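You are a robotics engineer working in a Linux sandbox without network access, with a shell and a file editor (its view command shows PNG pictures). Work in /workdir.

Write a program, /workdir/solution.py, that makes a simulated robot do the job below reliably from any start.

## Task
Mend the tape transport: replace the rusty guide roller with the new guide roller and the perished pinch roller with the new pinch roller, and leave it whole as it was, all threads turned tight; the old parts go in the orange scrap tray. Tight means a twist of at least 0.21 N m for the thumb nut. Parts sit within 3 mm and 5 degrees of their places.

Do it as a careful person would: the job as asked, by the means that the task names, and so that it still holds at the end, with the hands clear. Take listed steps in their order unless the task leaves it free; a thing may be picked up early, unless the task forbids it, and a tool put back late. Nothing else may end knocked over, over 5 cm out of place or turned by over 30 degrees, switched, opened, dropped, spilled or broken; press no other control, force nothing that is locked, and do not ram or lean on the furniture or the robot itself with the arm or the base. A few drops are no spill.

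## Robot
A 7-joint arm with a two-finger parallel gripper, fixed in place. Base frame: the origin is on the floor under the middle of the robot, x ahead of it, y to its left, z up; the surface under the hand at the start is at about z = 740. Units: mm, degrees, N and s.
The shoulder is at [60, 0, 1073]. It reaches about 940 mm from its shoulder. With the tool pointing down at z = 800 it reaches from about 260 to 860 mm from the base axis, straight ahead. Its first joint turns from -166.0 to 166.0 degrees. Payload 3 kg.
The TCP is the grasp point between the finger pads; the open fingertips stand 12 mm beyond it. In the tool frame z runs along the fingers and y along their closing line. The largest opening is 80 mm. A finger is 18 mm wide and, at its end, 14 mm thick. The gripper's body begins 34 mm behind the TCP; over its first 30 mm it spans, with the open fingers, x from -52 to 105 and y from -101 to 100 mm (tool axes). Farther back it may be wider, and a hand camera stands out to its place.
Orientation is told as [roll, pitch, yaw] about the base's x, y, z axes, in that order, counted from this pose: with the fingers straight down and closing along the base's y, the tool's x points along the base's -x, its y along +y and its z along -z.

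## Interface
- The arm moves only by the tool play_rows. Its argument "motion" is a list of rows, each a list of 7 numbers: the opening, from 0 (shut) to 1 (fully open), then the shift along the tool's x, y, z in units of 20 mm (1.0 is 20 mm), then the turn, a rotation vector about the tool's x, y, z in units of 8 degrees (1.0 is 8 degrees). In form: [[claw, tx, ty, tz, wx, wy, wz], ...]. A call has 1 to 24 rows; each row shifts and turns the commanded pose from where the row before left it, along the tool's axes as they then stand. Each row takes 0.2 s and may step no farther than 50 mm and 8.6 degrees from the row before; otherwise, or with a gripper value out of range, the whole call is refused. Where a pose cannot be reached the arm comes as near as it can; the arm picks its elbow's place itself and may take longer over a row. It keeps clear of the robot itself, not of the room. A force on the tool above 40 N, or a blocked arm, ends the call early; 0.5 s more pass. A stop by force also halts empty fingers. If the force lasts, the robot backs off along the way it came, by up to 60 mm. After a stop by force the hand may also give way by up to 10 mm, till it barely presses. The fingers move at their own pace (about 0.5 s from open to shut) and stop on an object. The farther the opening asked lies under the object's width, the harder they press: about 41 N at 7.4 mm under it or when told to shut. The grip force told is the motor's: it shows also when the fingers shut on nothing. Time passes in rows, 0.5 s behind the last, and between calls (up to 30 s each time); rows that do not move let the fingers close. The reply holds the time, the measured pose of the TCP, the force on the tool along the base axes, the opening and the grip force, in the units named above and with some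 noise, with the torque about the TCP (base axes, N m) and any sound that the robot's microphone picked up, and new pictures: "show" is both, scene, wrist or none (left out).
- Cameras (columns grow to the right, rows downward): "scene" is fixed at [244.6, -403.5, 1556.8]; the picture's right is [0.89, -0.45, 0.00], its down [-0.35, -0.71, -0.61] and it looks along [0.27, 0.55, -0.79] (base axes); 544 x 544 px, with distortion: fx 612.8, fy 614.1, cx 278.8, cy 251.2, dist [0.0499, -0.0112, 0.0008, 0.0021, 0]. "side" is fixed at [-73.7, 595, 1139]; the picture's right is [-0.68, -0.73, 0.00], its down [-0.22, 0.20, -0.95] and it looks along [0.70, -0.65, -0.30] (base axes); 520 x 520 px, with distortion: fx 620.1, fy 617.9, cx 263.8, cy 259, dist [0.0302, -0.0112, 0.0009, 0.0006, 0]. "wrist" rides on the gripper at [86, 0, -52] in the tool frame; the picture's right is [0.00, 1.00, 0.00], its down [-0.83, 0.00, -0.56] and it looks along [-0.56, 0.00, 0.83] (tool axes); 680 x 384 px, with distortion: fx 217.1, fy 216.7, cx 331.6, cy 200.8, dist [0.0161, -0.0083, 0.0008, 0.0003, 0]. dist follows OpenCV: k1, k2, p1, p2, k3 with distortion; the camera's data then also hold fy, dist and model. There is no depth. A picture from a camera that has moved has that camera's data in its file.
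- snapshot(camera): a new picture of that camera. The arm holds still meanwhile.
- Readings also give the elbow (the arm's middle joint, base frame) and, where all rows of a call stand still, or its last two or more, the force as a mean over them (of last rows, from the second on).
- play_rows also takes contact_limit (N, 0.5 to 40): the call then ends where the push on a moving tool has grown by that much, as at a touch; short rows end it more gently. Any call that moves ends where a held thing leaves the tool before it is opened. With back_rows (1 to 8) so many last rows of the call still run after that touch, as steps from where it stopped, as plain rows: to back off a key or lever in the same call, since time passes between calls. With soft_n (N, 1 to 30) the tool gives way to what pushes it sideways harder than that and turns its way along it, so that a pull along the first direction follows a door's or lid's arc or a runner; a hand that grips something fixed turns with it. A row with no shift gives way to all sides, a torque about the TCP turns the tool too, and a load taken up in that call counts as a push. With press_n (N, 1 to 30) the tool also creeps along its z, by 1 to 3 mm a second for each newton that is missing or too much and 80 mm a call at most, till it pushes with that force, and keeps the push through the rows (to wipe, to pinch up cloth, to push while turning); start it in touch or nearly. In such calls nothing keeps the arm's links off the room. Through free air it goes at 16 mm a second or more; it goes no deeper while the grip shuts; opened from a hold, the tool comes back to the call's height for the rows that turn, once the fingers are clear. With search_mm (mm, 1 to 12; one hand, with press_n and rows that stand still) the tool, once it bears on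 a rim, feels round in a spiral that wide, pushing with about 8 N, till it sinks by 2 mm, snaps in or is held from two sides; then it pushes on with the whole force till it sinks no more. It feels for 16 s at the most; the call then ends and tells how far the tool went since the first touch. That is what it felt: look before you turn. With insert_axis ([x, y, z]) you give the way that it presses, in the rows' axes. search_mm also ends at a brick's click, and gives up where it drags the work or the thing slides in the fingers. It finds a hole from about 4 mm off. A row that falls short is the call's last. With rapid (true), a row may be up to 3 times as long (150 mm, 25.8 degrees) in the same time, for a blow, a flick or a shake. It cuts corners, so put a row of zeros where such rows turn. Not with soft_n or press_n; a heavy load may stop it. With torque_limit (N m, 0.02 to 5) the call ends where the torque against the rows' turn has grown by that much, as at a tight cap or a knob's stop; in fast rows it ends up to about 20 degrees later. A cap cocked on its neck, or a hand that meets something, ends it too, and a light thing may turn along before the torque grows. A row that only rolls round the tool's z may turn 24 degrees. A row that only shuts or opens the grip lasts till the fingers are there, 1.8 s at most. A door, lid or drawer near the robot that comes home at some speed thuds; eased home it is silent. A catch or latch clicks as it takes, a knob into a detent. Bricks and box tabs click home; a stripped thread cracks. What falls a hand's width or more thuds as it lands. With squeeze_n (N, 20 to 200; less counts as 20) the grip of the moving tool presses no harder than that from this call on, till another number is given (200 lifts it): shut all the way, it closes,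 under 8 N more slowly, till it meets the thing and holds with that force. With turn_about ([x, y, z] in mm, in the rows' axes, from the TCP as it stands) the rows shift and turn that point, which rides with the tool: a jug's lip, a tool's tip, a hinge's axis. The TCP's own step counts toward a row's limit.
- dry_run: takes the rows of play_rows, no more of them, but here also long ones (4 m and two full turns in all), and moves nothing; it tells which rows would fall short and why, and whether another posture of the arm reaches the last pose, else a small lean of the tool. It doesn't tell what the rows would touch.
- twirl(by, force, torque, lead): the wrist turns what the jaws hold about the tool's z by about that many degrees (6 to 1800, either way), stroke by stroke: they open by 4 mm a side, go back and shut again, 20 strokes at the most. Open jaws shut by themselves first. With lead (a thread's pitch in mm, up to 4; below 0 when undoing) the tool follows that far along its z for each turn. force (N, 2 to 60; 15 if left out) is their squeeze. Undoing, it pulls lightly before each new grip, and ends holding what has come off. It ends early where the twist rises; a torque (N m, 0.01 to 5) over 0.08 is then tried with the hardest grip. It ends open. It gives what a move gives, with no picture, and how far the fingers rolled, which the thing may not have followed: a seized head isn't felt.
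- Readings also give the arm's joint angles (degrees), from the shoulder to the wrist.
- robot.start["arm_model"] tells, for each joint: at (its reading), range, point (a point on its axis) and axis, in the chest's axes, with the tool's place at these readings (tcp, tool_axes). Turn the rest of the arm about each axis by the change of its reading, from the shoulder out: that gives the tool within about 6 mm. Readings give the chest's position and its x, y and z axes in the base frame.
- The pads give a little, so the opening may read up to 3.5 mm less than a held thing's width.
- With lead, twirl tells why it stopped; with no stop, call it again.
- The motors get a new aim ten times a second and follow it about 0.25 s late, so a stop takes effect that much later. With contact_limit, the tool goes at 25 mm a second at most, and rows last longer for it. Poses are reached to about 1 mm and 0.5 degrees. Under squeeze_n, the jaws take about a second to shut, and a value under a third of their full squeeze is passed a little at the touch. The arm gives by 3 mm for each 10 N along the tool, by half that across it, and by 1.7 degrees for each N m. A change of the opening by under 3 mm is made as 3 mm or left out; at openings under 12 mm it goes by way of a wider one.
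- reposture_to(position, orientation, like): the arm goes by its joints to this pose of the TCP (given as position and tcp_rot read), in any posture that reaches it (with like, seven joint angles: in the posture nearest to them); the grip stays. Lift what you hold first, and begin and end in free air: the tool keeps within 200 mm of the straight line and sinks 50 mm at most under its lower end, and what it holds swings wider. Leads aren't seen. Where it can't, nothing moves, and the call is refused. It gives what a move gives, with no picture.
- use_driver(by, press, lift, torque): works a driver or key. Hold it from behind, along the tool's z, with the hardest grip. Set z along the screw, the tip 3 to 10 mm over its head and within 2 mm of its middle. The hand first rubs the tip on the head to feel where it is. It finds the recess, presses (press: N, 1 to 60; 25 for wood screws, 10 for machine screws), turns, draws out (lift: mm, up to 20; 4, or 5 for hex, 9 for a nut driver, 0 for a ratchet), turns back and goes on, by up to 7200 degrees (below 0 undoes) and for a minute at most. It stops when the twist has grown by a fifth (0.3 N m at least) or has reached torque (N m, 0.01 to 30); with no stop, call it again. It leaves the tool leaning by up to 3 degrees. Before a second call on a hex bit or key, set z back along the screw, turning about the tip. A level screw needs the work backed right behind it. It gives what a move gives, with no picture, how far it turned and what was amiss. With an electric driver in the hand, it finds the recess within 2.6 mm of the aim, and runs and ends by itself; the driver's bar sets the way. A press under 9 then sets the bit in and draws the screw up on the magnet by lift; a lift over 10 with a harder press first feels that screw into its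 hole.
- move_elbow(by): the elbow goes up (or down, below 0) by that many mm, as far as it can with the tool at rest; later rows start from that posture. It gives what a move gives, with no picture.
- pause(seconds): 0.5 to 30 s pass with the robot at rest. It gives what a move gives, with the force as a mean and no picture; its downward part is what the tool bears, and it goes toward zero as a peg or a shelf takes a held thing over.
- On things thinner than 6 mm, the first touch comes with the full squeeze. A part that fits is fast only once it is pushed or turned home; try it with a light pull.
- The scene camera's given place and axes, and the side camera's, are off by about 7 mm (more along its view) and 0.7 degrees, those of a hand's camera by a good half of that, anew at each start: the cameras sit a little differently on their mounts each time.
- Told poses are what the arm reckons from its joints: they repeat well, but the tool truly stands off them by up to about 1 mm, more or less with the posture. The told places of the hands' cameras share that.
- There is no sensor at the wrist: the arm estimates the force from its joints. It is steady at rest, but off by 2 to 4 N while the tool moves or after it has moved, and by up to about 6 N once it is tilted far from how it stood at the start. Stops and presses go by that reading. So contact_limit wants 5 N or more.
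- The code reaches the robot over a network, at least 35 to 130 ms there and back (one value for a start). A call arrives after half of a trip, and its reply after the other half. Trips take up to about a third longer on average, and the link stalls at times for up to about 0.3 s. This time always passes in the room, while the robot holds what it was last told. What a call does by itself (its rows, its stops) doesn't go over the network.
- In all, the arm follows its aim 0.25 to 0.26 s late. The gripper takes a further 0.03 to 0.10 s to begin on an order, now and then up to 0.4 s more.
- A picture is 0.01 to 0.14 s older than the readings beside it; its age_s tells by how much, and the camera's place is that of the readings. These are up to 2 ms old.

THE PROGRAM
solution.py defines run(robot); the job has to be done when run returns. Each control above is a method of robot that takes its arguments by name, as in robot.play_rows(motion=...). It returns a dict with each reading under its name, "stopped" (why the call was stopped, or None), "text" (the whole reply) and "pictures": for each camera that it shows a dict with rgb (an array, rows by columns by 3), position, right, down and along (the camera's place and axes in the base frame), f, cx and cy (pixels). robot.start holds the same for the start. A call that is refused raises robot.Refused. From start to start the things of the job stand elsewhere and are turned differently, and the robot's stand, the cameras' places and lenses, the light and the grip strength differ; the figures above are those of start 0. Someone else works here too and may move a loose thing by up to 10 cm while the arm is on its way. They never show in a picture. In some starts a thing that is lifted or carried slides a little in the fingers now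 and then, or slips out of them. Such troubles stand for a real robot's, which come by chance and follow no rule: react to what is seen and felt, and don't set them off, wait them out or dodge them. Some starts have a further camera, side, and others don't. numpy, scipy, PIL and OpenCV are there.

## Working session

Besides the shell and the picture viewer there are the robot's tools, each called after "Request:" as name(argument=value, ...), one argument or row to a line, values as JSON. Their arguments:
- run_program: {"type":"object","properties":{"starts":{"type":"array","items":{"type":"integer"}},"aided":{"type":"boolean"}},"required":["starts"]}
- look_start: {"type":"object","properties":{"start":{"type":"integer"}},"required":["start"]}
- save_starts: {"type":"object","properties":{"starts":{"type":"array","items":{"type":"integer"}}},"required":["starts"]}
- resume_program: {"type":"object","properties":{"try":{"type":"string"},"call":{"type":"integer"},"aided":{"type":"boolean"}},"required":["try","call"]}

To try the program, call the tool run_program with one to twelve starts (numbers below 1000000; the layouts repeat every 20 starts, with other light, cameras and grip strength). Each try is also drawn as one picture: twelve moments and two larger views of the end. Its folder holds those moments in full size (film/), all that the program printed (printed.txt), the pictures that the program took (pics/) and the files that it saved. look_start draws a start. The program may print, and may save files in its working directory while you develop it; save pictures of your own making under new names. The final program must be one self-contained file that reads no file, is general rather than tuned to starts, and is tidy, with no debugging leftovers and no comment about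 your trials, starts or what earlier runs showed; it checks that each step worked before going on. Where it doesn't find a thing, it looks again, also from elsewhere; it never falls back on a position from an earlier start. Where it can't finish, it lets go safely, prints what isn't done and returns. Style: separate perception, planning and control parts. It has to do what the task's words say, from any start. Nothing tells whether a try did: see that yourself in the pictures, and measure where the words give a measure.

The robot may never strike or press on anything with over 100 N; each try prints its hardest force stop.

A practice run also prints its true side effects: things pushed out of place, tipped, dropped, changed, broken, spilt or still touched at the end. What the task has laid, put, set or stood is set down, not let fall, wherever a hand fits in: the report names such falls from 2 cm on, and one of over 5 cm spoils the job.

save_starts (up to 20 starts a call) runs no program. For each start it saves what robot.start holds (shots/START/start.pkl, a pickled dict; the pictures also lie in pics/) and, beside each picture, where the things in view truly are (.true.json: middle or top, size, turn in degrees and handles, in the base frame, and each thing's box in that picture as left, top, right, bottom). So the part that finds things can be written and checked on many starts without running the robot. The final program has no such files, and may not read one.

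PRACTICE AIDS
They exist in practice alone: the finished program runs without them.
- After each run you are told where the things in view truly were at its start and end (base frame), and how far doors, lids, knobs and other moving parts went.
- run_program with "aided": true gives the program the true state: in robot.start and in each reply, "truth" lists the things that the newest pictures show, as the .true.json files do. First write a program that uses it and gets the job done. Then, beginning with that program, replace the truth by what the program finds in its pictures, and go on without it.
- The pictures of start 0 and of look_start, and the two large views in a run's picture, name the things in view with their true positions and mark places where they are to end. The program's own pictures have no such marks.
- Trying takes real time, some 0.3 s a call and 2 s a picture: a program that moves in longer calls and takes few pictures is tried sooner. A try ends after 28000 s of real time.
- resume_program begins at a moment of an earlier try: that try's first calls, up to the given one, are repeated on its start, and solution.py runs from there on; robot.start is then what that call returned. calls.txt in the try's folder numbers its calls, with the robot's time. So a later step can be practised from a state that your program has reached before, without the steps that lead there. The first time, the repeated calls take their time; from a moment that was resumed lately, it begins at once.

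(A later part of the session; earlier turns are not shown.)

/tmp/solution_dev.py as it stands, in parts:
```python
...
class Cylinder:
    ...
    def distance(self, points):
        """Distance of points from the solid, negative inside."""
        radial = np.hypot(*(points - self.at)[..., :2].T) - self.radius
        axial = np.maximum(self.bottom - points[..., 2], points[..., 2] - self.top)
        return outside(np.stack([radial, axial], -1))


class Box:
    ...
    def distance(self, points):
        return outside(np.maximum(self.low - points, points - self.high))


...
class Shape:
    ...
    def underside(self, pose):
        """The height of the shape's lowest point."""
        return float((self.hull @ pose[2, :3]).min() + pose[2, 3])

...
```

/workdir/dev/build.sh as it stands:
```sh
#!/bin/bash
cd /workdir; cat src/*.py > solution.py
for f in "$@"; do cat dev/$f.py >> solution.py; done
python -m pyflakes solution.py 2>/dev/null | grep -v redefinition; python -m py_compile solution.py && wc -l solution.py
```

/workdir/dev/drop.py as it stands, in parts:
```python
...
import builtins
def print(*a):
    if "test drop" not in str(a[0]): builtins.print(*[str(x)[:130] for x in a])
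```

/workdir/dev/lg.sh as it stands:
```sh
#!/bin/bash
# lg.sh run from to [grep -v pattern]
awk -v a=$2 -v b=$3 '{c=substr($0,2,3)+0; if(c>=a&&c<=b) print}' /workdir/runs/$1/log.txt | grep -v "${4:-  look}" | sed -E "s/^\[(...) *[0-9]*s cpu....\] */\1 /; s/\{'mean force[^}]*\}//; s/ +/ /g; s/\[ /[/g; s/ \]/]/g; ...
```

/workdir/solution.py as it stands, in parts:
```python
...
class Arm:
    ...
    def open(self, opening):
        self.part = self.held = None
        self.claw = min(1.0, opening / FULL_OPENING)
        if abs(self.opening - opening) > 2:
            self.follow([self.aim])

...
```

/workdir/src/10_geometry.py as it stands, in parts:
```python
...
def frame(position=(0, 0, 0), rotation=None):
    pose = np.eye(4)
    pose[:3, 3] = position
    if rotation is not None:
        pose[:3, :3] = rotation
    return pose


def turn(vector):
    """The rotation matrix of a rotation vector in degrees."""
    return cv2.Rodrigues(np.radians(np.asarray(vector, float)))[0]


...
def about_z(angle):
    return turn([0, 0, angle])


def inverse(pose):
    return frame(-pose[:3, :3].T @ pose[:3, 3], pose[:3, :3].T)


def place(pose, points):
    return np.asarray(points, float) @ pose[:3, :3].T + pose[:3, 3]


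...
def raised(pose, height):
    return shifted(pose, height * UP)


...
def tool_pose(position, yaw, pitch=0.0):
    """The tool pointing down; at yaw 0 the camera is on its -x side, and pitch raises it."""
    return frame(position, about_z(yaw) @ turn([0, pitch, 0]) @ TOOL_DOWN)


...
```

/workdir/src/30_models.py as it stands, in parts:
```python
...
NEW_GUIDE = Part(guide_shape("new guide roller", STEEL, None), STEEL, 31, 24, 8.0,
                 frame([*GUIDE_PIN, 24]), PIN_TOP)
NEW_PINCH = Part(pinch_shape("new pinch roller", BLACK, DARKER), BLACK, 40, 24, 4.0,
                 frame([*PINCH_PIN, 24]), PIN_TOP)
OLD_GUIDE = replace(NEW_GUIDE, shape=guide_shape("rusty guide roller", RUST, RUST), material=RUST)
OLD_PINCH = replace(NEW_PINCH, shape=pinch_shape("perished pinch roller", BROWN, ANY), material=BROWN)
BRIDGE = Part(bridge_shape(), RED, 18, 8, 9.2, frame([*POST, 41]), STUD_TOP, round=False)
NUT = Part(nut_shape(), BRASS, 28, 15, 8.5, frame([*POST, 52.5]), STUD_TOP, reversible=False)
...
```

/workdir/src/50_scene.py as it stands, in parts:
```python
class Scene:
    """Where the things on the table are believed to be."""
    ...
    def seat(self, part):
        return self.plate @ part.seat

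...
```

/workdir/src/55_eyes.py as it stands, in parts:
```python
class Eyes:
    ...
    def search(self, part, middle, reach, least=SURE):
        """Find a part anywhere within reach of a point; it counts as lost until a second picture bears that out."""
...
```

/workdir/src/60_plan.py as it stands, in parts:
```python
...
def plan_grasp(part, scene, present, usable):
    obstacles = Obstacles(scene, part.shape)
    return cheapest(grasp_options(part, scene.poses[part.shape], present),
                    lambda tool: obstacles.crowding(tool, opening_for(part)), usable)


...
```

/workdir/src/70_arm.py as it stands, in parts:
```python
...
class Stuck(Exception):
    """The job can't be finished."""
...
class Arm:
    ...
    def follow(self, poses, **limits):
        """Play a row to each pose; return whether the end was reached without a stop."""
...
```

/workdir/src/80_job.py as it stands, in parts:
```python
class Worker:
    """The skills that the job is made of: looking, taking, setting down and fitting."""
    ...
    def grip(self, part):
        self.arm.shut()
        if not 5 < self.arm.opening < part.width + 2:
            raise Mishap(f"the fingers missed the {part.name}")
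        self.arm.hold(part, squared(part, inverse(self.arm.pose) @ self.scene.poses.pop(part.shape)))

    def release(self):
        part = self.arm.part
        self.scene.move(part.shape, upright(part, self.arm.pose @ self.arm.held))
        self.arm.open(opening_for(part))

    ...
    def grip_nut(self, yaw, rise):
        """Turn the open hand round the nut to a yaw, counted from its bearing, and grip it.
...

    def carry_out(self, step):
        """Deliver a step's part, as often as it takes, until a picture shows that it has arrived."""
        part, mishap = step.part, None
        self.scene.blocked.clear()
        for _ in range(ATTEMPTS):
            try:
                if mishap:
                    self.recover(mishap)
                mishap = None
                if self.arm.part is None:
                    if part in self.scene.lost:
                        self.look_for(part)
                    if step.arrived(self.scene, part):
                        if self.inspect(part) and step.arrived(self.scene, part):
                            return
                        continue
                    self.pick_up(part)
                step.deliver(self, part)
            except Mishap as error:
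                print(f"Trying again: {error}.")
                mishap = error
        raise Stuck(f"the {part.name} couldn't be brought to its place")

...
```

Request:
run_program(
  starts=[12,13,14,15],
  aided=true,
)

```text
start 12: the program crashed; ended at 0 s after 0 calls; force stops 0; side effects: none; picture: runs/021_start12/film.png
truly, at the start (base frame, mm): guide roller middle [221.0, 542.0, 761.0], turned 50.0 degrees; pinch roller middle [313.0, 464.0, 758.0], turned -15.0 degrees; roller bridge middle [425.0, 354.0, 803.0], turned -45.0 degrees; thumb nut middle [425.0, 354.0, 814.0], turned -45.0 degrees; rusty guide roller middle [392.0, 387.0, 786.0], turned -45.0 degrees; perished pinch roller middle [457.0, 322.0, 786.0], turned -45.0 degrees; orange scrap tray top [632.0, 209.0, 744.0], turned -35.0 degrees; roller board middle [279.0, 534.0, 750.0], turned -45.0 degrees
truly, at the end (base frame, mm): guide roller middle [221.0, 542.0, 761.0], turned 50.0 degrees; pinch roller middle [313.0, 464.0, 758.0], turned -15.0 degrees; roller bridge middle [425.0, 354.0, 803.0], turned -45.0 degrees; thumb nut middle [425.0, 354.0, 814.0], turned -45.0 degrees; rusty guide roller middle [392.0, 387.0, 786.0], turned -45.0 degrees; perished pinch roller middle [457.0, 322.0, 786.0], turned -45.0 degrees; orange scrap tray top [632.0, 209.0, 744.0], turned -35.0 degrees; roller board middle [279.0, 534.0, 750.0], turned -45.0 degrees
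calls 0 time 0.0 cpu 10
Traceback (most recent call last):
  File "solution.py", line 2049, in run
    try: _run(_Spy(robot))
         ~~~~^^^^^^^^^^^^^
  File "solution.py", line 1981, in run
    worker.find_transport()
    ~~~~~~~~~~~~~~~~~~~~~^^
  File "solution.py", line 1670, in find_transport
    if best and best.score >= FAINT and self.survey(level(best.pose)):
                                        ~~~~~~~~~~~^^^^^^^^^^^^^^^^^^
  File "solution.py", line 2024, in g
    if before: before(self, *a)
               ~~~~~~^^^^^^^^^^
  File "solution.py", line 2031, in <lambda>
    _wrap(Worker, _n, before=lambda self, *a, _n=_n: _log("==", _n, *_nm(a)))
                                                     ~~~~^^^^^^^^^^^^^^^^^^^
  File "solution.py", line 1998, in _log
    print(f"[{_STATE['calls']:3d} {_STATE['t']:5.0f}s cpu{_time.process_time():4.0f}]", *a, file=_LOG, flush=True)
    ~~~~~^^^^^^^^^^^^^^^^^^^^^^^^^^^^^^^^^^^^^^^^^^^^^^^^^^^^^^^^^^^^^^^^^^^^^^^^^^^^^^^^^^^^^^^^^^^^^^^^^^^^^^^^^
TypeError: print() got an unexpected keyword argument 'file'

During handling of the above exception, another exception occurred:

Traceback (most recent call last):
  File "solution.py", line 2050, in run
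    except Exception: _log(_tb.format_exc()); print(_tb.format_exc()[-900:])
                      ~~~~^^^^^^^^^^^^^^^^^^
  File "solution.py", line 1998, in _log
    print(f"[{_STATE['calls']:3d} {_STATE['t']:5.0f}s cpu{_time.process_time():4.0f}]", *a, file=_LOG, flush=True)
    ~~~~~^^^^^^^^^^^^^^^^^^^^^^^^^^^^^^^^^^^^^^^^^^^^^^^^^^^^^^^^^^^^^^^^^^^^^^^^^^^^^^^^^^^^^^^^^^^^^^^^^^^^^^^^^
TypeError: print() got an unexpected keyword argument 'file'

start 13: the program crashed; ended at 0 s after 0 calls; force stops 0; side effects: none; picture: runs/021_start13/film.png
truly, at the start (base frame, mm): guide roller middle [212.0, 652.0, 761.0], turned 19.0 degrees; pinch roller middle [274.0, 604.0, 761.0], turned -54.0 degrees; roller bridge middle [389.0, 460.0, 803.0], turned -45.0 degrees; thumb nut middle [389.0, 460.0, 814.0], turned -45.0 degrees; rusty guide roller middle [357.0, 493.0, 786.0], turned -45.0 degrees; perished pinch roller middle [422.0, 428.0, 786.0], turned -45.0 degrees; orange scrap tray top [617.0, 293.0, 744.0], turned -28.0 degrees; scrap tray middle [617.0, 293.0, 755.0], turned -28.0 degrees; tape transport plate middle [413.0, 485.0, 777.0], turned -45.0 degrees
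truly, at the end (base frame, mm): guide roller middle [212.0, 652.0, 761.0], turned 19.0 degrees; pinch roller middle [274.0, 604.0, 761.0], turned -54.0 degrees; roller bridge middle [389.0, 460.0, 803.0], turned -45.0 degrees; thumb nut middle [389.0, 460.0, 814.0], turned -45.0 degrees; rusty guide roller middle [357.0, 493.0, 786.0], turned -45.0 degrees; perished pinch roller middle [422.0, 428.0, 786.0], turned -45.0 degrees; orange scrap tray top [617.0, 293.0, 744.0], turned -28.0 degrees; scrap tray middle [617.0, 293.0, 755.0], turned -28.0 degrees; tape transport plate middle [413.0, 485.0, 777.0], turned -45.0 degrees
calls 0 time 0.0 cpu 13
Traceback (most recent call last):
  File "solution.py", line 2049, in run
    try: _run(_Spy(robot))
         ~~~~^^^^^^^^^^^^^
  File "solution.py", line 1981, in run
    worker.find_transport()
    ~~~~~~~~~~~~~~~~~~~~~^^
  File "solution.py", line 1670, in find_transport
    if best and best.score >= FAINT and self.survey(level(best.pose)):
                                        ~~~~~~~~~~~^^^^^^^^^^^^^^^^^^
  File "solution.py", line 2024, in g
    if before: before(self, *a)
               ~~~~~~^^^^^^^^^^
  File "solution.py", line 2031, in <lambda>
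    _wrap(Worker, _n, before=lambda self, *a, _n=_n: _log("==", _n, *_nm(a)))
                                                     ~~~~^^^^^^^^^^^^^^^^^^^
  File "solution.py", line 1998, in _log
    print(f"[{_STATE['calls']:3d} {_STATE['t']:5.0f}s cpu{_time.process_time():4.0f}]", *a, file=_LOG, flush=True)
    ~~~~~^^^^^^^^^^^^^^^^^^^^^^^^^^^^^^^^^^^^^^^^^^^^^^^^^^^^^^^^^^^^^^^^^^^^^^^^^^^^^^^^^^^^^^^^^^^^^^^^^^^^^^^^^
TypeError: print() got an unexpected keyword argument 'file'

During handling of the above exception, another exception occurred:

Traceback (most recent call last):
  File "solution.py", line 2050, in run
    except Exception: _log(_tb.format_exc()); print(_tb.format_exc()[-900:])
                      ~~~~^^^^^^^^^^^^^^^^^^
  File "solution.py", line 1998, in _log
    print(f"[{_STATE['calls']:3d} {_STATE['t']:5.0f}s cpu{_time.process_time():4.0f}]", *a, file=_LOG, flush=True)
    ~~~~~^^^^^^^^^^^^^^^^^^^^^^^^^^^^^^^^^^^^^^^^^^^^^^^^^^^^^^^^^^^^^^^^^^^^^^^^^^^^^^^^^^^^^^^^^^^^^^^^^^^^^^^^^
TypeError: print() got an unexpected keyword argument 'file'

start 14: the program crashed; ended at 0 s after 0 calls; force stops 0; side effects: none; picture: runs/021_start14/film.png
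truly, at the start (base frame, mm): guide roller middle [633.0, 286.0, 761.0], turned 22.0 degrees; pinch roller middle [652.0, 225.0, 761.0], turned -93.0 degrees; roller bridge middle [651.0, 0.0, 803.0], turned -90.0 degrees; thumb nut middle [651.0, 0.0, 814.0], turned -90.0 degrees; rusty guide roller middle [651.0, 46.0, 786.0], turned -90.0 degrees; perished pinch roller middle [651.0, -46.0, 786.0], turned -90.0 degrees; orange scrap tray top [684.0, -279.0, 744.0], turned -98.0 degrees; scrap tray middle [684.0, -279.0, 755.0], turned -98.0 degrees; tape transport plate middle [685.0, 0.0, 777.0], turned -90.0 degrees
truly, at the end (base frame, mm): guide roller middle [633.0, 286.0, 761.0], turned 22.0 degrees; pinch roller middle [652.0, 225.0, 761.0], turned -93.0 degrees; roller bridge middle [651.0, 0.0, 803.0], turned -90.0 degrees; thumb nut middle [651.0, 0.0, 814.0], turned -90.0 degrees; rusty guide roller middle [651.0, 46.0, 786.0], turned -90.0 degrees; perished pinch roller middle [651.0, -46.0, 786.0], turned -90.0 degrees; orange scrap tray top [684.0, -279.0, 744.0], turned -98.0 degrees; scrap tray middle [684.0, -279.0, 755.0], turned -98.0 degrees; tape transport plate middle [685.0, 0.0, 777.0], turned -90.0 degrees
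calls 0 time 0.0 cpu 10
Traceback (most recent call last):
  File "solution.py", line 2049, in run
    try: _run(_Spy(robot))
         ~~~~^^^^^^^^^^^^^
  File "solution.py", line 1981, in run
    worker.find_transport()
    ~~~~~~~~~~~~~~~~~~~~~^^
  File "solution.py", line 1670, in find_transport
    if best and best.score >= FAINT and self.survey(level(best.pose)):
                                        ~~~~~~~~~~~^^^^^^^^^^^^^^^^^^
  File "solution.py", line 2024, in g
    if before: before(self, *a)
               ~~~~~~^^^^^^^^^^
  File "solution.py", line 2031, in <lambda>
    _wrap(Worker, _n, before=lambda self, *a, _n=_n: _log("==", _n, *_nm(a)))
                                                     ~~~~^^^^^^^^^^^^^^^^^^^
  File "solution.py", line 1998, in _log
    print(f"[{_STATE['calls']:3d} {_STATE['t']:5.0f}s cpu{_time.process_time():4.0f}]", *a, file=_LOG, flush=True)
    ~~~~~^^^^^^^^^^^^^^^^^^^^^^^^^^^^^^^^^^^^^^^^^^^^^^^^^^^^^^^^^^^^^^^^^^^^^^^^^^^^^^^^^^^^^^^^^^^^^^^^^^^^^^^^^
TypeError: print() got an unexpected keyword argument 'file'

During handling of the above exception, another exception occurred:

Traceback (most recent call last):
  File "solution.py", line 2050, in run
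    except Exception: _log(_tb.format_exc()); print(_tb.format_exc()[-900:])
                      ~~~~^^^^^^^^^^^^^^^^^^
  File "solution.py", line 1998, in _log
    print(f"[{_STATE['calls']:3d} {_STATE['t']:5.0f}s cpu{_time.process_time():4.0f}]", *a, file=_LOG, flush=True)
    ~~~~~^^^^^^^^^^^^^^^^^^^^^^^^^^^^^^^^^^^^^^^^^^^^^^^^^^^^^^^^^^^^^^^^^^^^^^^^^^^^^^^^^^^^^^^^^^^^^^^^^^^^^^^^^
TypeError: print() got an unexpected keyword argument 'file'

start 15: the program crashed; ended at 0 s after 0 calls; force stops 0; side effects: none; picture: runs/021_start15/film.png
truly, at the start (base frame, mm): guide roller middle [200.0, 558.0, 761.0], turned 108.0 degrees; pinch roller middle [272.0, 555.0, 761.0], turned -45.0 degrees; roller bridge middle [390.0, 390.0, 803.0], turned -45.0 degrees; thumb nut middle [390.0, 390.0, 814.0], turned -45.0 degrees; rusty guide roller middle [357.0, 422.0, 786.0], turned -45.0 degrees; perished pinch roller middle [422.0, 357.0, 786.0], turned -45.0 degrees; orange scrap tray top [598.0, 222.0, 744.0], turned -64.0 degrees; tape transport plate middle [414.0, 414.0, 777.0], turned -45.0 degrees; tape transport leaflet middle [611.0, 611.0, 873.0], turned -45.0 degrees; roller board middle [244.0, 569.0, 750.0], turned -45.0 degrees; scrap tray middle [598.0, 222.0, 755.0], turned -64.0 degrees
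truly, at the end (base frame, mm): guide roller middle [200.0, 558.0, 761.0], turned 108.0 degrees; pinch roller middle [272.0, 555.0, 761.0], turned -45.0 degrees; roller bridge middle [390.0, 390.0, 803.0], turned -45.0 degrees; thumb nut middle [390.0, 390.0, 814.0], turned -45.0 degrees; rusty guide roller middle [357.0, 422.0, 786.0], turned -45.0 degrees; perished pinch roller middle [422.0, 357.0, 786.0], turned -45.0 degrees; orange scrap tray top [598.0, 222.0, 744.0], turned -64.0 degrees; tape transport plate middle [414.0, 414.0, 777.0], turned -45.0 degrees; tape transport leaflet middle [611.0, 611.0, 873.0], turned -45.0 degrees; roller board middle [244.0, 569.0, 750.0], turned -45.0 degrees; scrap tray middle [598.0, 222.0, 755.0], turned -64.0 degrees
calls 0 time 0.0 cpu 12
Traceback (most recent call last):
  File "solution.py", line 2049, in run
    try: _run(_Spy(robot))
         ~~~~^^^^^^^^^^^^^
  File "solution.py", line 1981, in run
    worker.find_transport()
    ~~~~~~~~~~~~~~~~~~~~~^^
  File "solution.py", line 1670, in find_transport
    if best and best.score >= FAINT and self.survey(level(best.pose)):
                                        ~~~~~~~~~~~^^^^^^^^^^^^^^^^^^
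  File "solution.py", line 2024, in g
    if before: before(self, *a)
               ~~~~~~^^^^^^^^^^
  File "solution.py", line 2031, in <lambda>
    _wrap(Worker, _n, before=lambda self, *a, _n=_n: _log("==", _n, *_nm(a)))
                                                     ~~~~^^^^^^^^^^^^^^^^^^^
  File "solution.py", line 1998, in _log
    print(f"[{_STATE['calls']:3d} {_STATE['t']:5.0f}s cpu{_time.process_time():4.0f}]", *a, file=_LOG, flush=True)
    ~~~~~^^^^^^^^^^^^^^^^^^^^^^^^^^^^^^^^^^^^^^^^^^^^^^^^^^^^^^^^^^^^^^^^^^^^^^^^^^^^^^^^^^^^^^^^^^^^^^^^^^^^^^^^^
TypeError: print() got an unexpected keyword argument 'file'

During handling of the above exception, another exception occurred:

Traceback (most recent call last):
  File "solution.py", line 2050, in run
    except Exception: _log(_tb.format_exc()); print(_tb.format_exc()[-900:])
                      ~~~~^^^^^^^^^^^^^^^^^^
  File "solution.py", line 1998, in _log
    print(f"[{_STATE['calls']:3d} {_STATE['t']:5.0f}s cpu{_time.process_time():4.0f}]", *a, file=_LOG, flush=True)
    ~~~~~^^^^^^^^^^^^^^^^^^^^^^^^^^^^^^^^^^^^^^^^^^^^^^^^^^^^^^^^^^^^^^^^^^^^^^^^^^^^^^^^^^^^^^^^^^^^^^^^^^^^^^^^^
TypeError: print() got an unexpected keyword argument 'file'
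```

```bash
cd /workdir/dev; python - <<'EOF'
t=open('drop.py').read()
t=t[:t.index('def print(*a)')]+'''def print(*a, **k):
    if k: builtins.print(*a, **k)
    elif "test drop" not in str(a[0]): builtins.print(*[str(x)[:130] for x in a])
'''
open('drop.py','w').write(t)
EOF
./build.sh shim drop tighttest; cd /tmp && python -c "
import runpy; m=runpy.run_path('/workdir/solution.py'); m['_log']('x'); print('ok')"
```

```text
2102 solution.py
ok
```

Request:
run_program(
  starts=[12,13,14],
  aided=true,
)

```text
start 12: the program ran to its end; ended at 815 s after 509 calls; force stops 0; side effects: none; picture: runs/022_start12/film.png
truly, at the start (base frame, mm): guide roller middle [221.0, 542.0, 761.0], turned 50.0 degrees; pinch roller middle [313.0, 464.0, 758.0], turned -15.0 degrees; roller bridge middle [425.0, 354.0, 803.0], turned -45.0 degrees; thumb nut middle [425.0, 354.0, 814.0], turned -45.0 degrees; rusty guide roller middle [392.0, 387.0, 786.0], turned -45.0 degrees; perished pinch roller middle [457.0, 322.0, 786.0], turned -45.0 degrees; orange scrap tray top [632.0, 209.0, 744.0], turned -35.0 degrees; roller board middle [279.0, 534.0, 750.0], turned -45.0 degrees
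truly, at the end (base frame, mm): guide roller middle [392.0, 386.0, 786.0], turned 90.0 degrees; pinch roller middle [457.0, 321.0, 786.0], turned -8.0 degrees; roller bridge middle [425.0, 354.0, 803.0], turned -45.0 degrees; thumb nut middle [424.0, 353.0, 814.0], turned -173.0 degrees; rusty guide roller middle [657.0, 192.0, 756.0], turned -75.0 degrees; perished pinch roller middle [604.0, 230.0, 756.0], turned -13.0 degrees; orange scrap tray top [633.0, 209.0, 744.0], turned -35.0 degrees; tape transport plate middle [448.0, 377.0, 777.0], turned -45.0 degrees; roller board middle [279.0, 534.0, 750.0], turned -45.0 degrees; scrap tray middle [633.0, 209.0, 755.0], turned -35.0 degrees; tape transport leaflet middle [647.0, 576.0, 873.0], turned -45.0 degrees
The tape transport is mended.
undo [0.32, 0.31, 0.3, 0.31, 0.44, 0.52, 0.38, 0.4, 0.41, 0.44, 0.45, 0.45, 0.36, 0.4]
calls 509 time 814.5 cpu 109

start 13: the program ran to its end; ended at 265 s after 126 calls; force stops 0; side effects: none; picture: runs/022_start13/film.png
truly, at the start (base frame, mm): guide roller middle [212.0, 652.0, 761.0], turned 19.0 degrees; pinch roller middle [274.0, 604.0, 761.0], turned -54.0 degrees; roller bridge middle [389.0, 460.0, 803.0], turned -45.0 degrees; thumb nut middle [389.0, 460.0, 814.0], turned -45.0 degrees; rusty guide roller middle [357.0, 493.0, 786.0], turned -45.0 degrees; perished pinch roller middle [422.0, 428.0, 786.0], turned -45.0 degrees; orange scrap tray top [617.0, 293.0, 744.0], turned -28.0 degrees; scrap tray middle [617.0, 293.0, 755.0], turned -28.0 degrees; tape transport plate middle [413.0, 485.0, 777.0], turned -45.0 degrees
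truly, at the end (base frame, mm): guide roller middle [212.0, 652.0, 761.0], turned 19.0 degrees; pinch roller middle [274.0, 604.0, 761.0], turned -54.0 degrees; roller bridge middle [367.0, 434.0, 771.0], turned -40.0 degrees; thumb nut middle [383.0, 326.0, 747.0], turned 76.0 degrees; rusty guide roller middle [357.0, 493.0, 786.0], turned -45.0 degrees; perished pinch roller middle [422.0, 428.0, 786.0], turned -45.0 degrees; orange scrap tray top [617.0, 293.0, 744.0], turned -28.0 degrees; tape transport plate middle [413.0, 484.0, 777.0], turned -45.0 degrees; roller board middle [244.0, 640.0, 750.0], turned -45.0 degrees; scrap tray middle [617.0, 293.0, 755.0], turned -28.0 degrees; tape transport leaflet middle [611.0, 682.0, 873.0], turned -45.0 degrees
Trying again: the hand doesn't fit round the roller bridge.
Trying again: the hand doesn't fit round the roller bridge.
Trying again: the hand doesn't fit round the roller bridge.
Trying again: the hand doesn't fit round the roller bridge.
Trying again: the hand doesn't fit round the roller bridge.
Trying again: the hand doesn't fit round the roller bridge.
Trying again: the hand doesn't fit round the roller bridge.
Trying again: the hand doesn't fit round the roller bridge.
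Trying again: the hand doesn't fit round the roller bridge.
Stopped: the roller bridge couldn't be brought to its place. Not done: take off the bridge; scrap the rusty guide roller; fit the 
calls 126 time 264.8 cpu 102

start 14: the program ran to its end; ended at 803 s after 527 calls; force stops 0; side effects: none; picture: runs/022_start14/film.png
truly, at the start (base frame, mm): guide roller middle [633.0, 286.0, 761.0], turned 22.0 degrees; pinch roller middle [652.0, 225.0, 761.0], turned -93.0 degrees; roller bridge middle [651.0, 0.0, 803.0], turned -90.0 degrees; thumb nut middle [651.0, 0.0, 814.0], turned -90.0 degrees; rusty guide roller middle [651.0, 46.0, 786.0], turned -90.0 degrees; perished pinch roller middle [651.0, -46.0, 786.0], turned -90.0 degrees; orange scrap tray top [684.0, -279.0, 744.0], turned -98.0 degrees; scrap tray middle [684.0, -279.0, 755.0], turned -98.0 degrees; tape transport plate middle [685.0, 0.0, 777.0], turned -90.0 degrees
truly, at the end (base frame, mm): guide roller middle [646.0, 44.0, 786.0], turned 54.0 degrees; pinch roller middle [648.0, -48.0, 786.0], turned -72.0 degrees; roller bridge middle [647.0, -2.0, 803.0], turned -89.0 degrees; thumb nut middle [647.0, -1.0, 814.0], turned 57.0 degrees; rusty guide roller middle [688.0, -250.0, 756.0], turned -88.0 degrees; perished pinch roller middle [682.0, -292.0, 756.0], turned -78.0 degrees; orange scrap tray top [684.0, -279.0, 744.0], turned -98.0 degrees; tape transport plate middle [681.0, -1.0, 777.0], turned -89.0 degrees; roller board middle [674.0, 229.0, 750.0], turned -88.0 degrees; tape transport leaflet middle [965.0, 0.0, 873.0], turned -90.0 degrees; scrap tray middle [684.0, -279.0, 755.0], turned -98.0 degrees
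Trying again: the thumb nut didn't come free.
The tape transport is mended.
undo [-0.08, 0.03, -0.12, -0.11, -0.12, -0.05, -0.19, -0.05, -0.17, -0.12, -0.12, -0.14, -0.22, -0.17]
calls 527 time 803.5 cpu 99
```

```bash
cd /workdir; cat > dev/twist.sh <<'EOF'
#!/bin/bash
awk '/== screw_down/{f=1} f' /workdir/runs/$1/log.txt | awk '/== tighten/{printf "\n T:"} /== screw_down/{printf "\nSD"} /STOP/{printf " [%s]", substr($0, index($0,"row"), 6)} / play 2 /{for(i=1;i<=NF;i++) if($i=="Tz") printf " %s", $(i+1)} / play 11 torq/{printf "."} /stand_clear|== inspect/{printf " |"}'; echo
EOF
chmod +x dev/twist.sh; dev/twist.sh 022_start12; dev/twist.sh 022_start14; for s in 12 14; do n=$(grep "== inspect perished" runs/022_start$s/log.txt | tail -1 | cut -c2-4); dev/lg.sh 022_start$s $((n+5)) $((n+24)) | cut -c1-110; done
```

```text
SD.................. [row 2:].
 T: 0.42 0.24 0.01 0.46 0.53 0.62 0.85 | | | 0.21 0.24 0.22 0.24 0.32 0.47 0.32 0.31 0.34 0.3 0.28 0.32 0.26 0.15 |

SD.................. [row 3:].
 T: 0.29 0.66 0.48 0.3 | | | -0.11 -0.23 -0.17 -0.28 -0.31 -0.24 -0.38 -0.28 -0.25 -0.16 -0.3 -0.37 -0.31 -0.32 |
407 play 7 cont [425.4 353.7 822.5] [0. -0.2 39.8] F [0.3 2.1 -1.3] Tz 0.25 w 37.7 
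408 play 1 [425.3 353.9 822.6] [0. -0.2 39.8] F [-0.2 1.7 -1.2] Tz 0.17 w 26.9 
409 play 2 [425.3 353.9 822.6] [-0.1 -0.2 40.6] F [-0.2 2.3 -1.6] Tz 0.21 w 26.9 
410 play 1 [425.3 353.9 822.6] [-0.1 -0.2 40.7] F [-0.5 2.3 -1.6] Tz 0.25 w 26.9 
411 play 1 [425.3 353.9 822.6] [-0.1 -0.2 40.8] F [-0.3 1.8 -1.5] Tz 0.3 w 26.9 
412 play 1 [425.3 353.9 822.6] [-0.1 -0.2 40.8] F [-0.3 2. -1.8] Tz 0.35 w 26.9 
413 play 1 [425.3 353.9 822.6] [-0.1 -0.2 40.8] F [-0.3 1.6 -1.6] Tz 0.3 w 26.9 
414 play 1 [425.3 353.9 822.6] [-0.1 -0.2 40.9] F [0.3 2.3 -1.7] Tz 0.3 w 26.9 
415 play 1 [425.3 353.9 822.6] [0. -0.2 40.9] F [0.3 1.9 -1.6] Tz 0.39 w 26.9 
416 play 2 [425.3 354. 822.6] [0. -0.2 41.8] F [0.4 2.4 -1.6] Tz 0.24 w 26.9 
417 play 1 [425.3 354. 822.6] [-0.1 -0.2 41.8] F [-0.1 2. -1.8] Tz 0.25 w 26.9 
418 play 1 [425.3 354. 822.6] [0. -0.2 41.9] F [0.5 2.2 -1.5] Tz 0.3 w 26.9 
419 play 1 [425.3 354. 822.6] [-0.1 -0.2 41.9] F [-0.5 2.1 -1.8] Tz 0.27 w 26.9 
420 play 1 [425.3 354. 822.6] [0. -0.2 41.9] F [0. 2.2 -1.5] Tz 0.32 w 26.9 
421 play 1 [425.3 354. 822.6] [0. -0.2 42.] F [0.4 2.3 -1.7] Tz 0.41 w 26.9 
422 play 1 [425.3 354. 822.6] [0. -0.2 42.] F [0.1 2.1 -1.6] Tz 0.32 w 26.9 
423 play 2 [425.3 354. 822.6] [0. -0.2 42.5] F [-0.1 1.9 -1.6] Tz 0.22 w 26.9 
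424 play 1 [425.3 354. 822.6] [0. -0.2 42.6] F [-0.4 2. -1.7] Tz 0.25 w 26.9 
425 play 1 [425.3 354. 822.6] [0. -0.2 42.6] F [-0.5 2. -1.6] Tz 0.24 w 26.9 
426 play 1 [425.3 354. 822.6] [-0.1 -0.2 42.7] F [0.5 2.2 -1.7] Tz 0.3 w 26.9 
424 play 1 [647.8 -1.7 849.1] [-0.1 0. -0.2] F [0.8 -0.1 -0.7] Tz 0.01 w 38.4 
425 play 7 cont [647.4 -1.9 823.6] [-0.1 0. -0.1] F [-0.2 0.1 0.7] Tz -0.15 w 38.4 
426 play 1 [647.2 -1.9 823.4] [-0.1 0. -0.1] F [-0.6 -1. 0.5] Tz -0.21 w 26.9 
427 play 2 [647.2 -1.9 823.4] [-0.1 0. 0.6] F [-0.5 -0.3 1.4] Tz -0.11 w 26.5 
428 play 1 [647.2 -1.9 823.4] [-0.1 0. 0.8] F [-0.7 -0.6 1.2] Tz -0.18 w 26.5 
429 play 1 [647.2 -1.9 823.4] [-0.1 0. 0.9] F [-0.8 -0.7 1.2] Tz -0.13 w 26.5 
430 play 1 [647.2 -1.9 823.4] [-0.1 0. 1.] F [-0.9 -0.5 1.2] Tz -0.1 w 26.5 
431 play 1 [647.2 -1.9 823.4] [-0.1 0. 1.] F [-0.5 -0.7 1.1] Tz -0.01 w 26.5 
432 play 1 [647.2 -1.9 823.4] [-0.1 0. 1.] F [-1. -0.5 1.2] Tz -0.07 w 26.5 
433 play 1 [647.2 -1.9 823.4] [-0.1 0. 1.] F [-0.7 -0.8 1.2] Tz 0.0 w 26.5 
434 play 2 [647.2 -1.9 823.4] [-0.1 0. 1.5] F [-0.7 -0.1 1.1] Tz -0.23 w 26.5 
435 play 1 [647.2 -1.9 823.4] [-0.1 0. 1.7] F [-0.8 0.3 1.2] Tz -0.08 w 26.5 
436 play 1 [647.2 -1.9 823.4] [-0.1 0. 1.8] F [-0.7 0.5 1.2] Tz 0.0 w 26.5 
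437 play 1 [647.2 -1.9 823.4] [-0.1 0. 1.9] F [-0.7 0.2 1.4] Tz 0.09 w 26.5 
438 play 1 [647.2 -1.9 823.4] [-0.1 0. 1.9] F [-0.6 0.3 1.4] Tz 0.1 w 26.5 
439 play 1 [647.2 -1.9 823.4] [-0.1 0. 1.9] F [-0.8 0.5 1.2] Tz 0.08 w 26.5 
440 play 1 [647.2 -1.9 823.4] [-0.1 0. 2.] F [-0.9 0.1 1.2] Tz -0.02 w 26.5 
441 play 2 [647.2 -1.9 823.4] [-0.2 0. 2.4] F [-0.2 -0.3 1.8] Tz -0.17 w 26.5 
442 play 1 [647.2 -1.9 823.4] [-0.2 0. 2.6] F [-0.6 -0.5 1.9] Tz -0.07 w 26.5 
443 play 1 [647.2 -1.9 823.4] [-0.2 0. 2.7] F [-0.5 -0.8 1.6] Tz -0.24 w 26.5 
```

```bash
cd /workdir; for s in 12 13 14; do echo; echo START $s; grep "DROP\|RECOVER\|carry_out\|look_for" runs/022_start$s/log.txt | grep -v "test drop" | sed -E 's/^\[(...).*== /\1 /; s/carry_out/>>/' | cut -c1-40| tr '\n' ';'; done; n=$(grep -m1 "come free" runs/022_start14/log.txt | cut -c2-4); echo; dev/lg.sh 022_start14 $((n-22)) $((n+3)) | cut -c1-150
```

```text
START 12
 18 >> take off the thumb nut; 78 DROP thumb nut; 79 look_for thumb nut; 88 >> take off the bridge; 99 DROP roller bridge;100 look_for roller bridge;123 >> scrap the rusty guide roller;132 DROP rusty guide roller;133 look_for rusty guide roller;156 >> fit the new guide roller;156 look_for new guide roller;170 DROP new guide roller;171 look_for new guide roller;194 >> scrap the perished pinch roller;205 DROP perished pinch roller;206 look_for perished pinch roller;229 >> fit the new pinch roller;229 look_for new pinch roller;257 >> put the bridge back;268 DROP roller bridge;269 look_for roller bridge;311 >> screw the thumb nut tight;321 DROP thumb nut;323 look_for thumb nut;400 >> make sure that the rusty guide ro;402 >> make sure that the perished pinch;
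START 13
 17 >> take off the thumb nut; 77 DROP thumb nut; 78 look_for thumb nut; 87 >> take off the bridge; 99 DROP roller bridge;100 look_for roller bridge;108 RECOVER the hand doesn't fit round t;110 RECOVER the hand doesn't fit round t;112 RECOVER the hand doesn't fit round t;114 RECOVER the hand doesn't fit round t;116 RECOVER the hand doesn't fit round t;118 RECOVER the hand doesn't fit round t;120 RECOVER the hand doesn't fit round t;122 RECOVER the hand doesn't fit round t;
START 14
 16 >> take off the thumb nut; 74 DROP thumb nut; 75 look_for thumb nut; 97 RECOVER the thumb nut didn't come fr;133 >> take off the bridge;143 DROP roller bridge;145 look_for roller bridge;168 >> scrap the rusty guide roller;190 >> fit the new guide roller;190 look_for new guide roller;205 DROP new guide roller;206 look_for new guide roller;231 >> scrap the perished pinch roller;250 >> fit the new pinch roller;250 look_for new pinch roller;264 DROP new pinch roller;265 look_for new pinch roller;291 >> put the bridge back;300 DROP roller bridge;302 look_for roller bridge;327 >> screw the thumb nut tight;338 DROP thumb nut;339 look_for thumb nut;415 >> make sure that the rusty guide ro;419 >> make sure that the perished pinch;
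 75 play 1 [649.7 -0.8 852.7] [0.2 0.1 160.1] F [-1.5 -0.4 -0.5] Tz -0.11 w 38.1 
 75 == look_for thumb nut
 76 play 24 [649.6 -0.3 890.4] [-0.2 -0.3 0.4] F [0.3 0.8 -1.1] Tz 0.02 w 38.1 
 77 see plate 0.68 [684. 0.2 762.3] tilt 0 yaw -89.8 err [1. 0.2 -14.7] tt 0 yaw -90.0 
 77 see thumb nut 0.72 [649.9 0.1 821.2] tilt 0 yaw -89.8 err [0.9 0.1 1.2] tt 0 yaw 26.0 
 77 == inspect thumb nut
 78 play 1 [649.5 -0.4 890.3] [-0.2 -0.3 0.5] F [0.3 0.9 -1.1] Tz 0.02 w 79.9 
 79 play 3 [650. 0.9 886.1] [-0.2 -0.3 0.5] F [1. -1.1 2.3] Tz -0.02 w 79.9 
 80 see plate 0.76 [683.9 0.1 762.2] tilt 0 yaw -89.7 err [0.9 0.1 -14.8] tt 0 yaw -90.0 
 80 see thumb nut 0.74 [649.8 -0. 821.] tilt 0 yaw -89.7 err [0.8 -0. 1.] tt 0 yaw 26.0 
 80 == pick_up thumb nut
 80 == aim_at thumb nut
 81 play 3 [649.9 0.8 889.5] [-0.2 -0.3 0.5] F [0.9 -0.5 0.5] Tz -0.11 w 79.9 
 82 see plate 0.72 [683.8 0.2 762.3] tilt 0 yaw -89.8 err [0.8 0.2 -14.7] tt 0 yaw -90.0 
 82 see thumb nut 0.74 [649.6 0.1 821.2] tilt 0 yaw -89.8 err [0.6 0.1 1.2] tt 0 yaw 26.0 
 83 play 1 [649.9 0.8 889.3] [-0.2 -0.3 0.5] F [0.9 -0.5 0.6] Tz -0.12 w 37.7 
 84 play 4 [649.7 0.6 855.2] [-0.2 -0.3 0.4] F [-0.2 1. 0.6] Tz 0.01 w 37.7 
 85 play 7 cont [649.8 0.6 829.9] [-0.2 -0.3 0.5] F [-0.8 2.1 1.9] Tz 0.06 w 37.7 
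 85 == unscrew
 86 play 4 torq [649.2 0.1 829.9] [0.3 0. -80.] F [-0.6 0.5 -1.3] Tz -0.06 w 37.7 
 87 play 1 [650. 0.3 828.6] [-0.3 -0.3 -79.6] F [0. 1. 0.4] Tz 0.0 w 37.7 
 88 play 1 [649.8 0.4 828.7] [-0.3 -0.3 -79.6] F [-1.2 0.4 0.3] Tz 0.02 w 26.5 
 89 play 11 [648.7 -0.7 829.6] [0.1 -0.3 160.7] F [-6.9 -0.2 0.3] Tz -0.15 w 26.5 
 90 play 1 [648.8 -0.7 829.7] [0.1 -0.2 160.8] F [-0.4 2.2 -0.3] Tz -0.12 w 37.4 
 91 play 11 torq [650.2 1. 829.8] [0.1 0. -80.1] F [0.7 1.6 -0.2] Tz 0.01 w 37.4 
 92 play 1 [648.2 -0.9 828.9] [-0.1 -0.1 -79.5] F [0.5 1.6 0.1] Tz 0.04 w 37.4 
 93 play 1 [648.7 -0.8 828.9] [-0.2 -0.2 -79.5] F [1.2 1.5 1.6] Tz 0.05 w 26.5 
 94 play 11 [647.9 -1.4 829.3] [0.3 -0.1 160.6] F [-2.1 -0.2 0.3] Tz -0.23 w 26.5 
 95 play 4 cont [648.5 -1.3 829.9] [0.2 0. 160.4] F [0.5 -0.2 0.3] Tz -0.07 w 26.5 STOP stopped in row 2: the force on the tool changed by as much as 
 96 play 1 cont [648.3 -1.3 829.7] [0.3 -0.1 160.4] F [0.2 0.3 0.1] Tz -0.03 w 26.5 
 97 play 1 [648.3 -1.1 828.6] [0.3 -0.1 160.4] F [0.4 0.3 0.] Tz -0.07 w 37.4 
 97 == RECOVER the thumb nut didn't come free
 98 play 6 cont [648.2 -0.5 857.2] [0.3 -0.1 160.4] F [0.5 -1.2 -0.6] Tz 0.04 w 37.4 
 98 == pick_up thumb nut
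 98 == aim_at thumb nut
 99 play 1 [648.3 -0.5 857.2] [0.3 -0.1 160.4] F [0.6 -1.1 -0.5] Tz 0.04 w 79.6 
100 play 4 [648.6 -0.7 889.5] [0. -0.1 160.] F [0. 0.8 -1.] Tz -0.04 w 79.6 
```

```bash
cd /workdir/dev; for s in 12 14; do grep "see thumb nut" ../runs/022_start$s/log.txt | tail -1 | cut -c20-; done; cat > mc_grasp.py <<'EOF'
import sys, time, numpy as np
src = ''.join(open(f'/workdir/src/{f}').read() for f in sorted(__import__('os').listdir('/workdir/src')) if f.endswith('.py'))
exec(compile(src, 'src', 'exec'))
rng = np.random.default_rng(1)
N = int(sys.argv[1])
plate = frame([560, 0, 762], about_z(-90))
def scene_for(part):
    s = Scene(plate)
    keep = {NUT: (BRIDGE, OLD_GUIDE, OLD_PINCH), BRIDGE: (OLD_GUIDE, OLD_PINCH), NEW_GUIDE: (OLD_PINCH,), NEW_PINCH: (OLD_GUIDE,)}[part]
    for p in (NUT, BRIDGE, OLD_GUIDE, OLD_PINCH):
        if p not in keep: del s.poses[p.shape]
    return s
for part, tilts in ((NUT, (0, 180)), (NUT, (124,)), (BRIDGE, (0,)), (BRIDGE, (90,)), (NEW_GUIDE, (0,)), (NEW_GUIDE, (90,)), (NEW_PINCH, (0,)), (NEW_PINCH, (90,))):
    ok, bad, t0 = 0, [], time.time()
    for k in range(N):
        s = scene_for(part)
        while True:
            rot = about_z(rng.uniform(0, 360) if part.round else rng.normal(0, 25)) @ turn([rng.choice(tilts) if tilts != (124,) else 56, 0, 0])
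            xy = part.seat[:2, 3] + rng.normal(0, 35, 2)
            if abs(xy[0]) > 115 or abs(xy[1]) > 71: continue
            local = frame([*xy, -part.shape.underside(frame(rotation=rot))], rot)
            pose = plate @ local
            pts = place(raised(pose, 1.0), part.shape.hull)
            if all(sh.distance(place(inverse(p), pts)).min() > 0.3 for sh, p in s.poses.items()): break
        s.poses[part.shape] = pose
        g = plan_grasp(part, s, tool_pose([500, 0, 900], 0), lambda tool: True)
        if g is not None: ok += 1
        else: bad.append(tuple(int(v) for v in xy))
    print(part.name, tilts, f"{ok}/{N}", f"{(time.time()-t0)/N:.1f}s", bad[:7], flush=True)
EOF
timeout 570 python mc_grasp.py 15
```

```text
]   see thumb nut 0.73 [424.9 353.5 814.2] tilt 0 yaw -44.8 err [0.9 0.5 0.2] true tilt 0 yaw -176.0 
]   see thumb nut 0.76 [647.6  -1.2 815.2] tilt 0 yaw -88.4 err [ 0.6 -0.2  1.2] true tilt 0 yaw 49.0 
thumb nut (0, 180) 9/15 2.9s [(15, -52), (15, -17), (11, -56), (-4, -10), (-3, -58), (-25, -17)]
thumb nut (124,) 7/15 0.7s [(-8, -56), (13, -57), (-10, -16), (-23, -52), (-25, -3), (-30, 1), (-27, -10)]
roller bridge (0,) 3/15 0.8s [(-18, -1), (-38, -13), (2, -61), (35, -59), (8, -64), (20, -57), (34, -67)]
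roller bridge (90,) 5/15 0.6s [(-18, -3), (22, -66), (-20, -64), (-34, 0), (19, 7), (-29, -63), (-23, -66)]
new guide roller (0,) 15/15 0.3s []
new guide roller (90,) 12/15 0.3s [(-36, 4), (-23, -1), (-75, -28)]
new pinch roller (0,) 13/15 0.7s [(27, -7), (29, -3)]
new pinch roller (90,) 9/15 0.4s [(72, -37), (39, -4), (71, -44), (45, -54), (81, -50), (89, -30)]
```

```bash
cd /workdir; sed -n '/^class Shape/,$p' src/20_shapes.py | head -90
```

```text
class Shape:
    """A rigid thing: its solids, and the outlines that a picture is matched with."""

    def __init__(self, name, solids, marks=(), outlined=None):
        self.name, self.solids = name, list(solids)
        self.outlines = list(marks) + (self.solids if outlined is None else list(outlined))

    @cached_property
    def hull(self):
        return np.concatenate([solid.hull() for solid in self.solids])

    @cached_property
    def bounds(self):
        return self.hull.min(0), self.hull.max(0)

    def underside(self, pose):
        """The height of the shape's lowest point."""
        return float((self.hull @ pose[2, :3]).min() + pose[2, 3])

    def blocks(self, points, eye, margin):
        hit = np.zeros(len(points), bool)
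        for solid in self.solids:
            hit |= solid.blocks(points, eye, margin)
        return hit

    def edges(self, eye):
        """All edge samples; `facing` tells which of them the eye can see."""
        edges = join_edges([outline.edges(eye) for outline in self.outlines])
        hidden = self.blocks(edges.points + 0.1 * edges.outward, eye, -0.15)
        return edges._replace(facing=edges.facing & ~hidden)

    def patches(self, eye):
        """Visible points of the surface, for each material."""
        for solid in self.solids:
            if solid.material is None:
                continue
            points, normals = solid.surface()
            seen = (unit(eye - points) * normals).sum(1) > 0.25
            seen &= ~self.blocks(points + 0.3 * normals, eye, -0.1)
            yield solid.material, points[seen]

    def distance(self, points):
        return np.min([solid.distance(points) for solid in self.solids], axis=0)
```

```bash
cd /workdir/dev; cat > threadtest.py <<'EOF'
def _exp(self):
    arm = self.arm
    def yaw():
        arm.robot.snapshot(camera="wrist"); return int(_STATE["truth"]["thumb nut"]["yaw"])
    def base():
        return round(float(np.mean([(arm.follow([arm.aim]), arm.twist)[1] for _ in range(4)])), 2)
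    def steps(label, angle, n):
        out = []
        for _ in range(n):
            arm.follow([arm.aim @ frame(rotation=about_z(angle))] * 2)
            out.append(f"{arm.twist:.2f}@{yaw()}")
        print(label, " ".join(out))
    self.grip_nut(40, 0.0)
    print("start yaw", yaw(), "base", base())
    steps("undo", -5.0, 12)
    steps("tighten", 5.0, 30)
    self.release(); print("open", yaw(), base()); self.grip(NUT)
    steps("undo", -5.0, 16)
    self.release()
    raise Stuck("test")
Worker.unscrew = _exp
import builtins
def print(*a, **k):
    if k or "Stopped" not in str(a[0]): builtins.print(*a, **k)
EOF
./build.sh shim threadtest
```

```text
2076 solution.py
```

Request:
run_program(
  starts=[14],
  aided=true,
)

```text
start 14: the program ran to its end; ended at 146 s after 154 calls; force stops 0; side effects: none; picture: runs/023_start14/film.png
truly, at the start (base frame, mm): guide roller middle [633.0, 286.0, 761.0], turned 22.0 degrees; pinch roller middle [652.0, 225.0, 761.0], turned -93.0 degrees; roller bridge middle [651.0, 0.0, 803.0], turned -90.0 degrees; thumb nut middle [651.0, 0.0, 814.0], turned -90.0 degrees; rusty guide roller middle [651.0, 46.0, 786.0], turned -90.0 degrees; perished pinch roller middle [651.0, -46.0, 786.0], turned -90.0 degrees; orange scrap tray top [684.0, -279.0, 744.0], turned -98.0 degrees; scrap tray middle [684.0, -279.0, 755.0], turned -98.0 degrees; tape transport plate middle [685.0, 0.0, 777.0], turned -90.0 degrees
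truly, at the end (base frame, mm): guide roller middle [633.0, 286.0, 761.0], turned 22.0 degrees; pinch roller middle [652.0, 225.0, 761.0], turned -93.0 degrees; roller bridge middle [651.0, 0.0, 803.0], turned -90.0 degrees; thumb nut middle [651.0, 0.0, 814.0], turned -47.0 degrees; rusty guide roller middle [651.0, 46.0, 786.0], turned -90.0 degrees; perished pinch roller middle [651.0, -46.0, 786.0], turned -90.0 degrees; orange scrap tray top [684.0, -279.0, 744.0], turned -98.0 degrees; tape transport plate middle [685.0, 0.0, 777.0], turned -90.0 degrees; roller board middle [672.0, 229.0, 750.0], turned -88.0 degrees; tape transport leaflet middle [965.0, 0.0, 873.0], turned -90.0 degrees; scrap tray middle [684.0, -279.0, 755.0], turned -98.0 degrees
start yaw -90 base -0.08
undo 0.01@-86 -0.06@-81 -0.11@-76 -0.03@-71 0.01@-66 -0.12@-61 -0.08@-56 -0.05@-51 -0.06@-46 0.04@-41 0.07@-37 0.02@-31
tighten -0.08@-37 -0.09@-42 -0.09@-46 -0.08@-51 0.06@-57 0.05@-62 -0.02@-67 -0.08@-72 -0.02@-77 0.00@-82 -0.16@-87 -0.08@-92 -0.04@-97 0.11@-102 0.22@-107 0.15@-112 0.20@-116 0.38@-121 0.51@-122 0.20@-123 0.19@-123 0.16@-123 -0.07@-123 0.21@-123 0.26@-123 0.23@-124 0.19@-124 0.20@-124 0.11@-124 0.22@-124
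open -124 -0.02
undo -0.51@-123 -0.37@-118 -0.18@-113 -0.25@-108 -0.10@-103 -0.15@-97 -0.06@-92 -0.17@-87 0.03@-82 -0.08@-77 0.00@-72 -0.08@-67 -0.05@-62 -0.13@-57 -0.05@-52 -0.12@-47
calls 154 time 146.1 cpu 31
```

```bash
cd /workdir; grep -h -o "{'[a-z ]*'" runs/02[0-3]*/log.txt | sort | uniq -c; grep -il "sound\|thud\|crack" runs/0*/log.txt runs/0*/printed.txt | head -5; python - <<'EOF'
import re, numpy as np, glob
for f in sorted(glob.glob('/workdir/runs/02[02]_start*/log.txt')):
    T=[float(m.group(1)) for l in open(f) if (m:=re.search(r'Tz (\S+) w (\S+)',l)) and float(m.group(2))>35]
    T=np.array(T); print(f[14:26], len(T), f"mean {T.mean():.2f} sd {T.std():.2f} min {T.min():.2f} max {T.max():.2f} dsd {np.diff(T).std()/1.41:.2f}")
EOF
n=$(grep "== tighten" runs/022_start12/log.txt | tail -1 | cut -c2-4); dev/lg.sh 022_start12 $((n-6)) $((n+12)) | sed -E 's/\[[^]]*\] //' | cut -c1-80
```

```text
      4 {'the tool went since the first touch'
020_start1/l 157 mean -0.01 sd 0.08 min -0.25 max 0.20 dsd 0.07
020_start10/ 160 mean -0.03 sd 0.08 min -0.24 max 0.22 dsd 0.07
020_start11/ 144 mean 0.02 sd 0.07 min -0.16 max 0.23 dsd 0.06
020_start2/l 142 mean -0.05 sd 0.09 min -0.26 max 0.16 dsd 0.07
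020_start5/l 87 mean -0.07 sd 0.09 min -0.26 max 0.17 dsd 0.09
020_start6/l 145 mean 0.05 sd 0.10 min -0.31 max 0.34 dsd 0.09
020_start7/l 142 mean 0.02 sd 0.10 min -0.23 max 0.23 dsd 0.09
020_start9/l 147 mean 0.03 sd 0.09 min -0.17 max 0.31 dsd 0.09
022_start12/ 197 mean 0.23 sd 0.12 min -0.10 max 0.54 dsd 0.11
022_start13/ 64 mean -0.07 sd 0.08 min -0.28 max 0.05 dsd 0.06
022_start14/ 222 mean -0.02 sd 0.07 min -0.24 max 0.19 dsd 0.06
380 play 11 torq [0.2 0.1 -40.9] F [-2.6 0.7 -0.7] Tz 0.46 w 26.4 
381 play 1 [0.2 0.1 -41.1] F [0.6 2.4 -2.2] Tz 0.39 w 38.4 
382 play 11 torq [-0.3 -0.1 -160.1] F [0.3 1.5 -1.6] Tz 0.0 w 38.4 
383 play 1 [0.2 -0.1 -160.5] F [0.7 1.5 -1.2] Tz -0.02 w 38.4 
384 play 1 [0.2 -0.1 -160.5] F [0.6 1.5 -1.1] Tz -0.01 w 26.4 
385 play 11 torq [0.2 -0.1 -174.] F [-1.9 0.4 -1.7] Tz 0.17 w 26.4 STOP stopped 
386 play 1 [0.1 -0.1 -174.] F [-0.7 0.9 -2.1] Tz 0.22 w 38.4 
386 == tighten
387 play 5 torq [0.2 0.1 79.5] F [0.1 -0.5 -2.1] Tz 0.26 w 38.4 
388 play 1 [0.2 0.1 79.8] F [-0.7 -0.5 -1.3] Tz 0.3 w 27.1 
389 play 2 [0.2 0.1 75.] F [0. -0.3 -1.9] Tz 0.42 w 27.1 
390 play 2 [0.2 0.1 69.9] F [0.1 -1. -1.7] Tz 0.24 w 26.9 
391 play 2 [0.1 0.1 65.] F [0.7 -0.8 -1.] Tz 0.01 w 26.6 
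392 play 2 [0.2 0. 60.3] F [-0.3 -0.5 -0.6] Tz 0.46 w 26.4 
393 play 2 [-0.1 0.3 55.3] F [-0.8 0.3 -0.8] Tz 0.53 w 26.4 
394 play 2 [-0.1 0.3 50.5] F [1.1 0.7 0.] Tz 0.62 w 26.4 
395 play 2 [0. 0.3 45.7] F [0.3 0.7 -1.3] Tz 0.85 w 26.6 
396 play 1 [0. 0.3 44.7] F [-0.1 1. -1.3] Tz 0.41 w 37.7 
397 play 6 cont [0. 0.3 44.7] F [0.5 2.5 -3.8] Tz 0.28 w 37.7 
397 == inspect thumb nut
398 play 1 [0. 0.3 44.7] F [0.3 1.9 -3.6] Tz 0.3 w 79.7 
```

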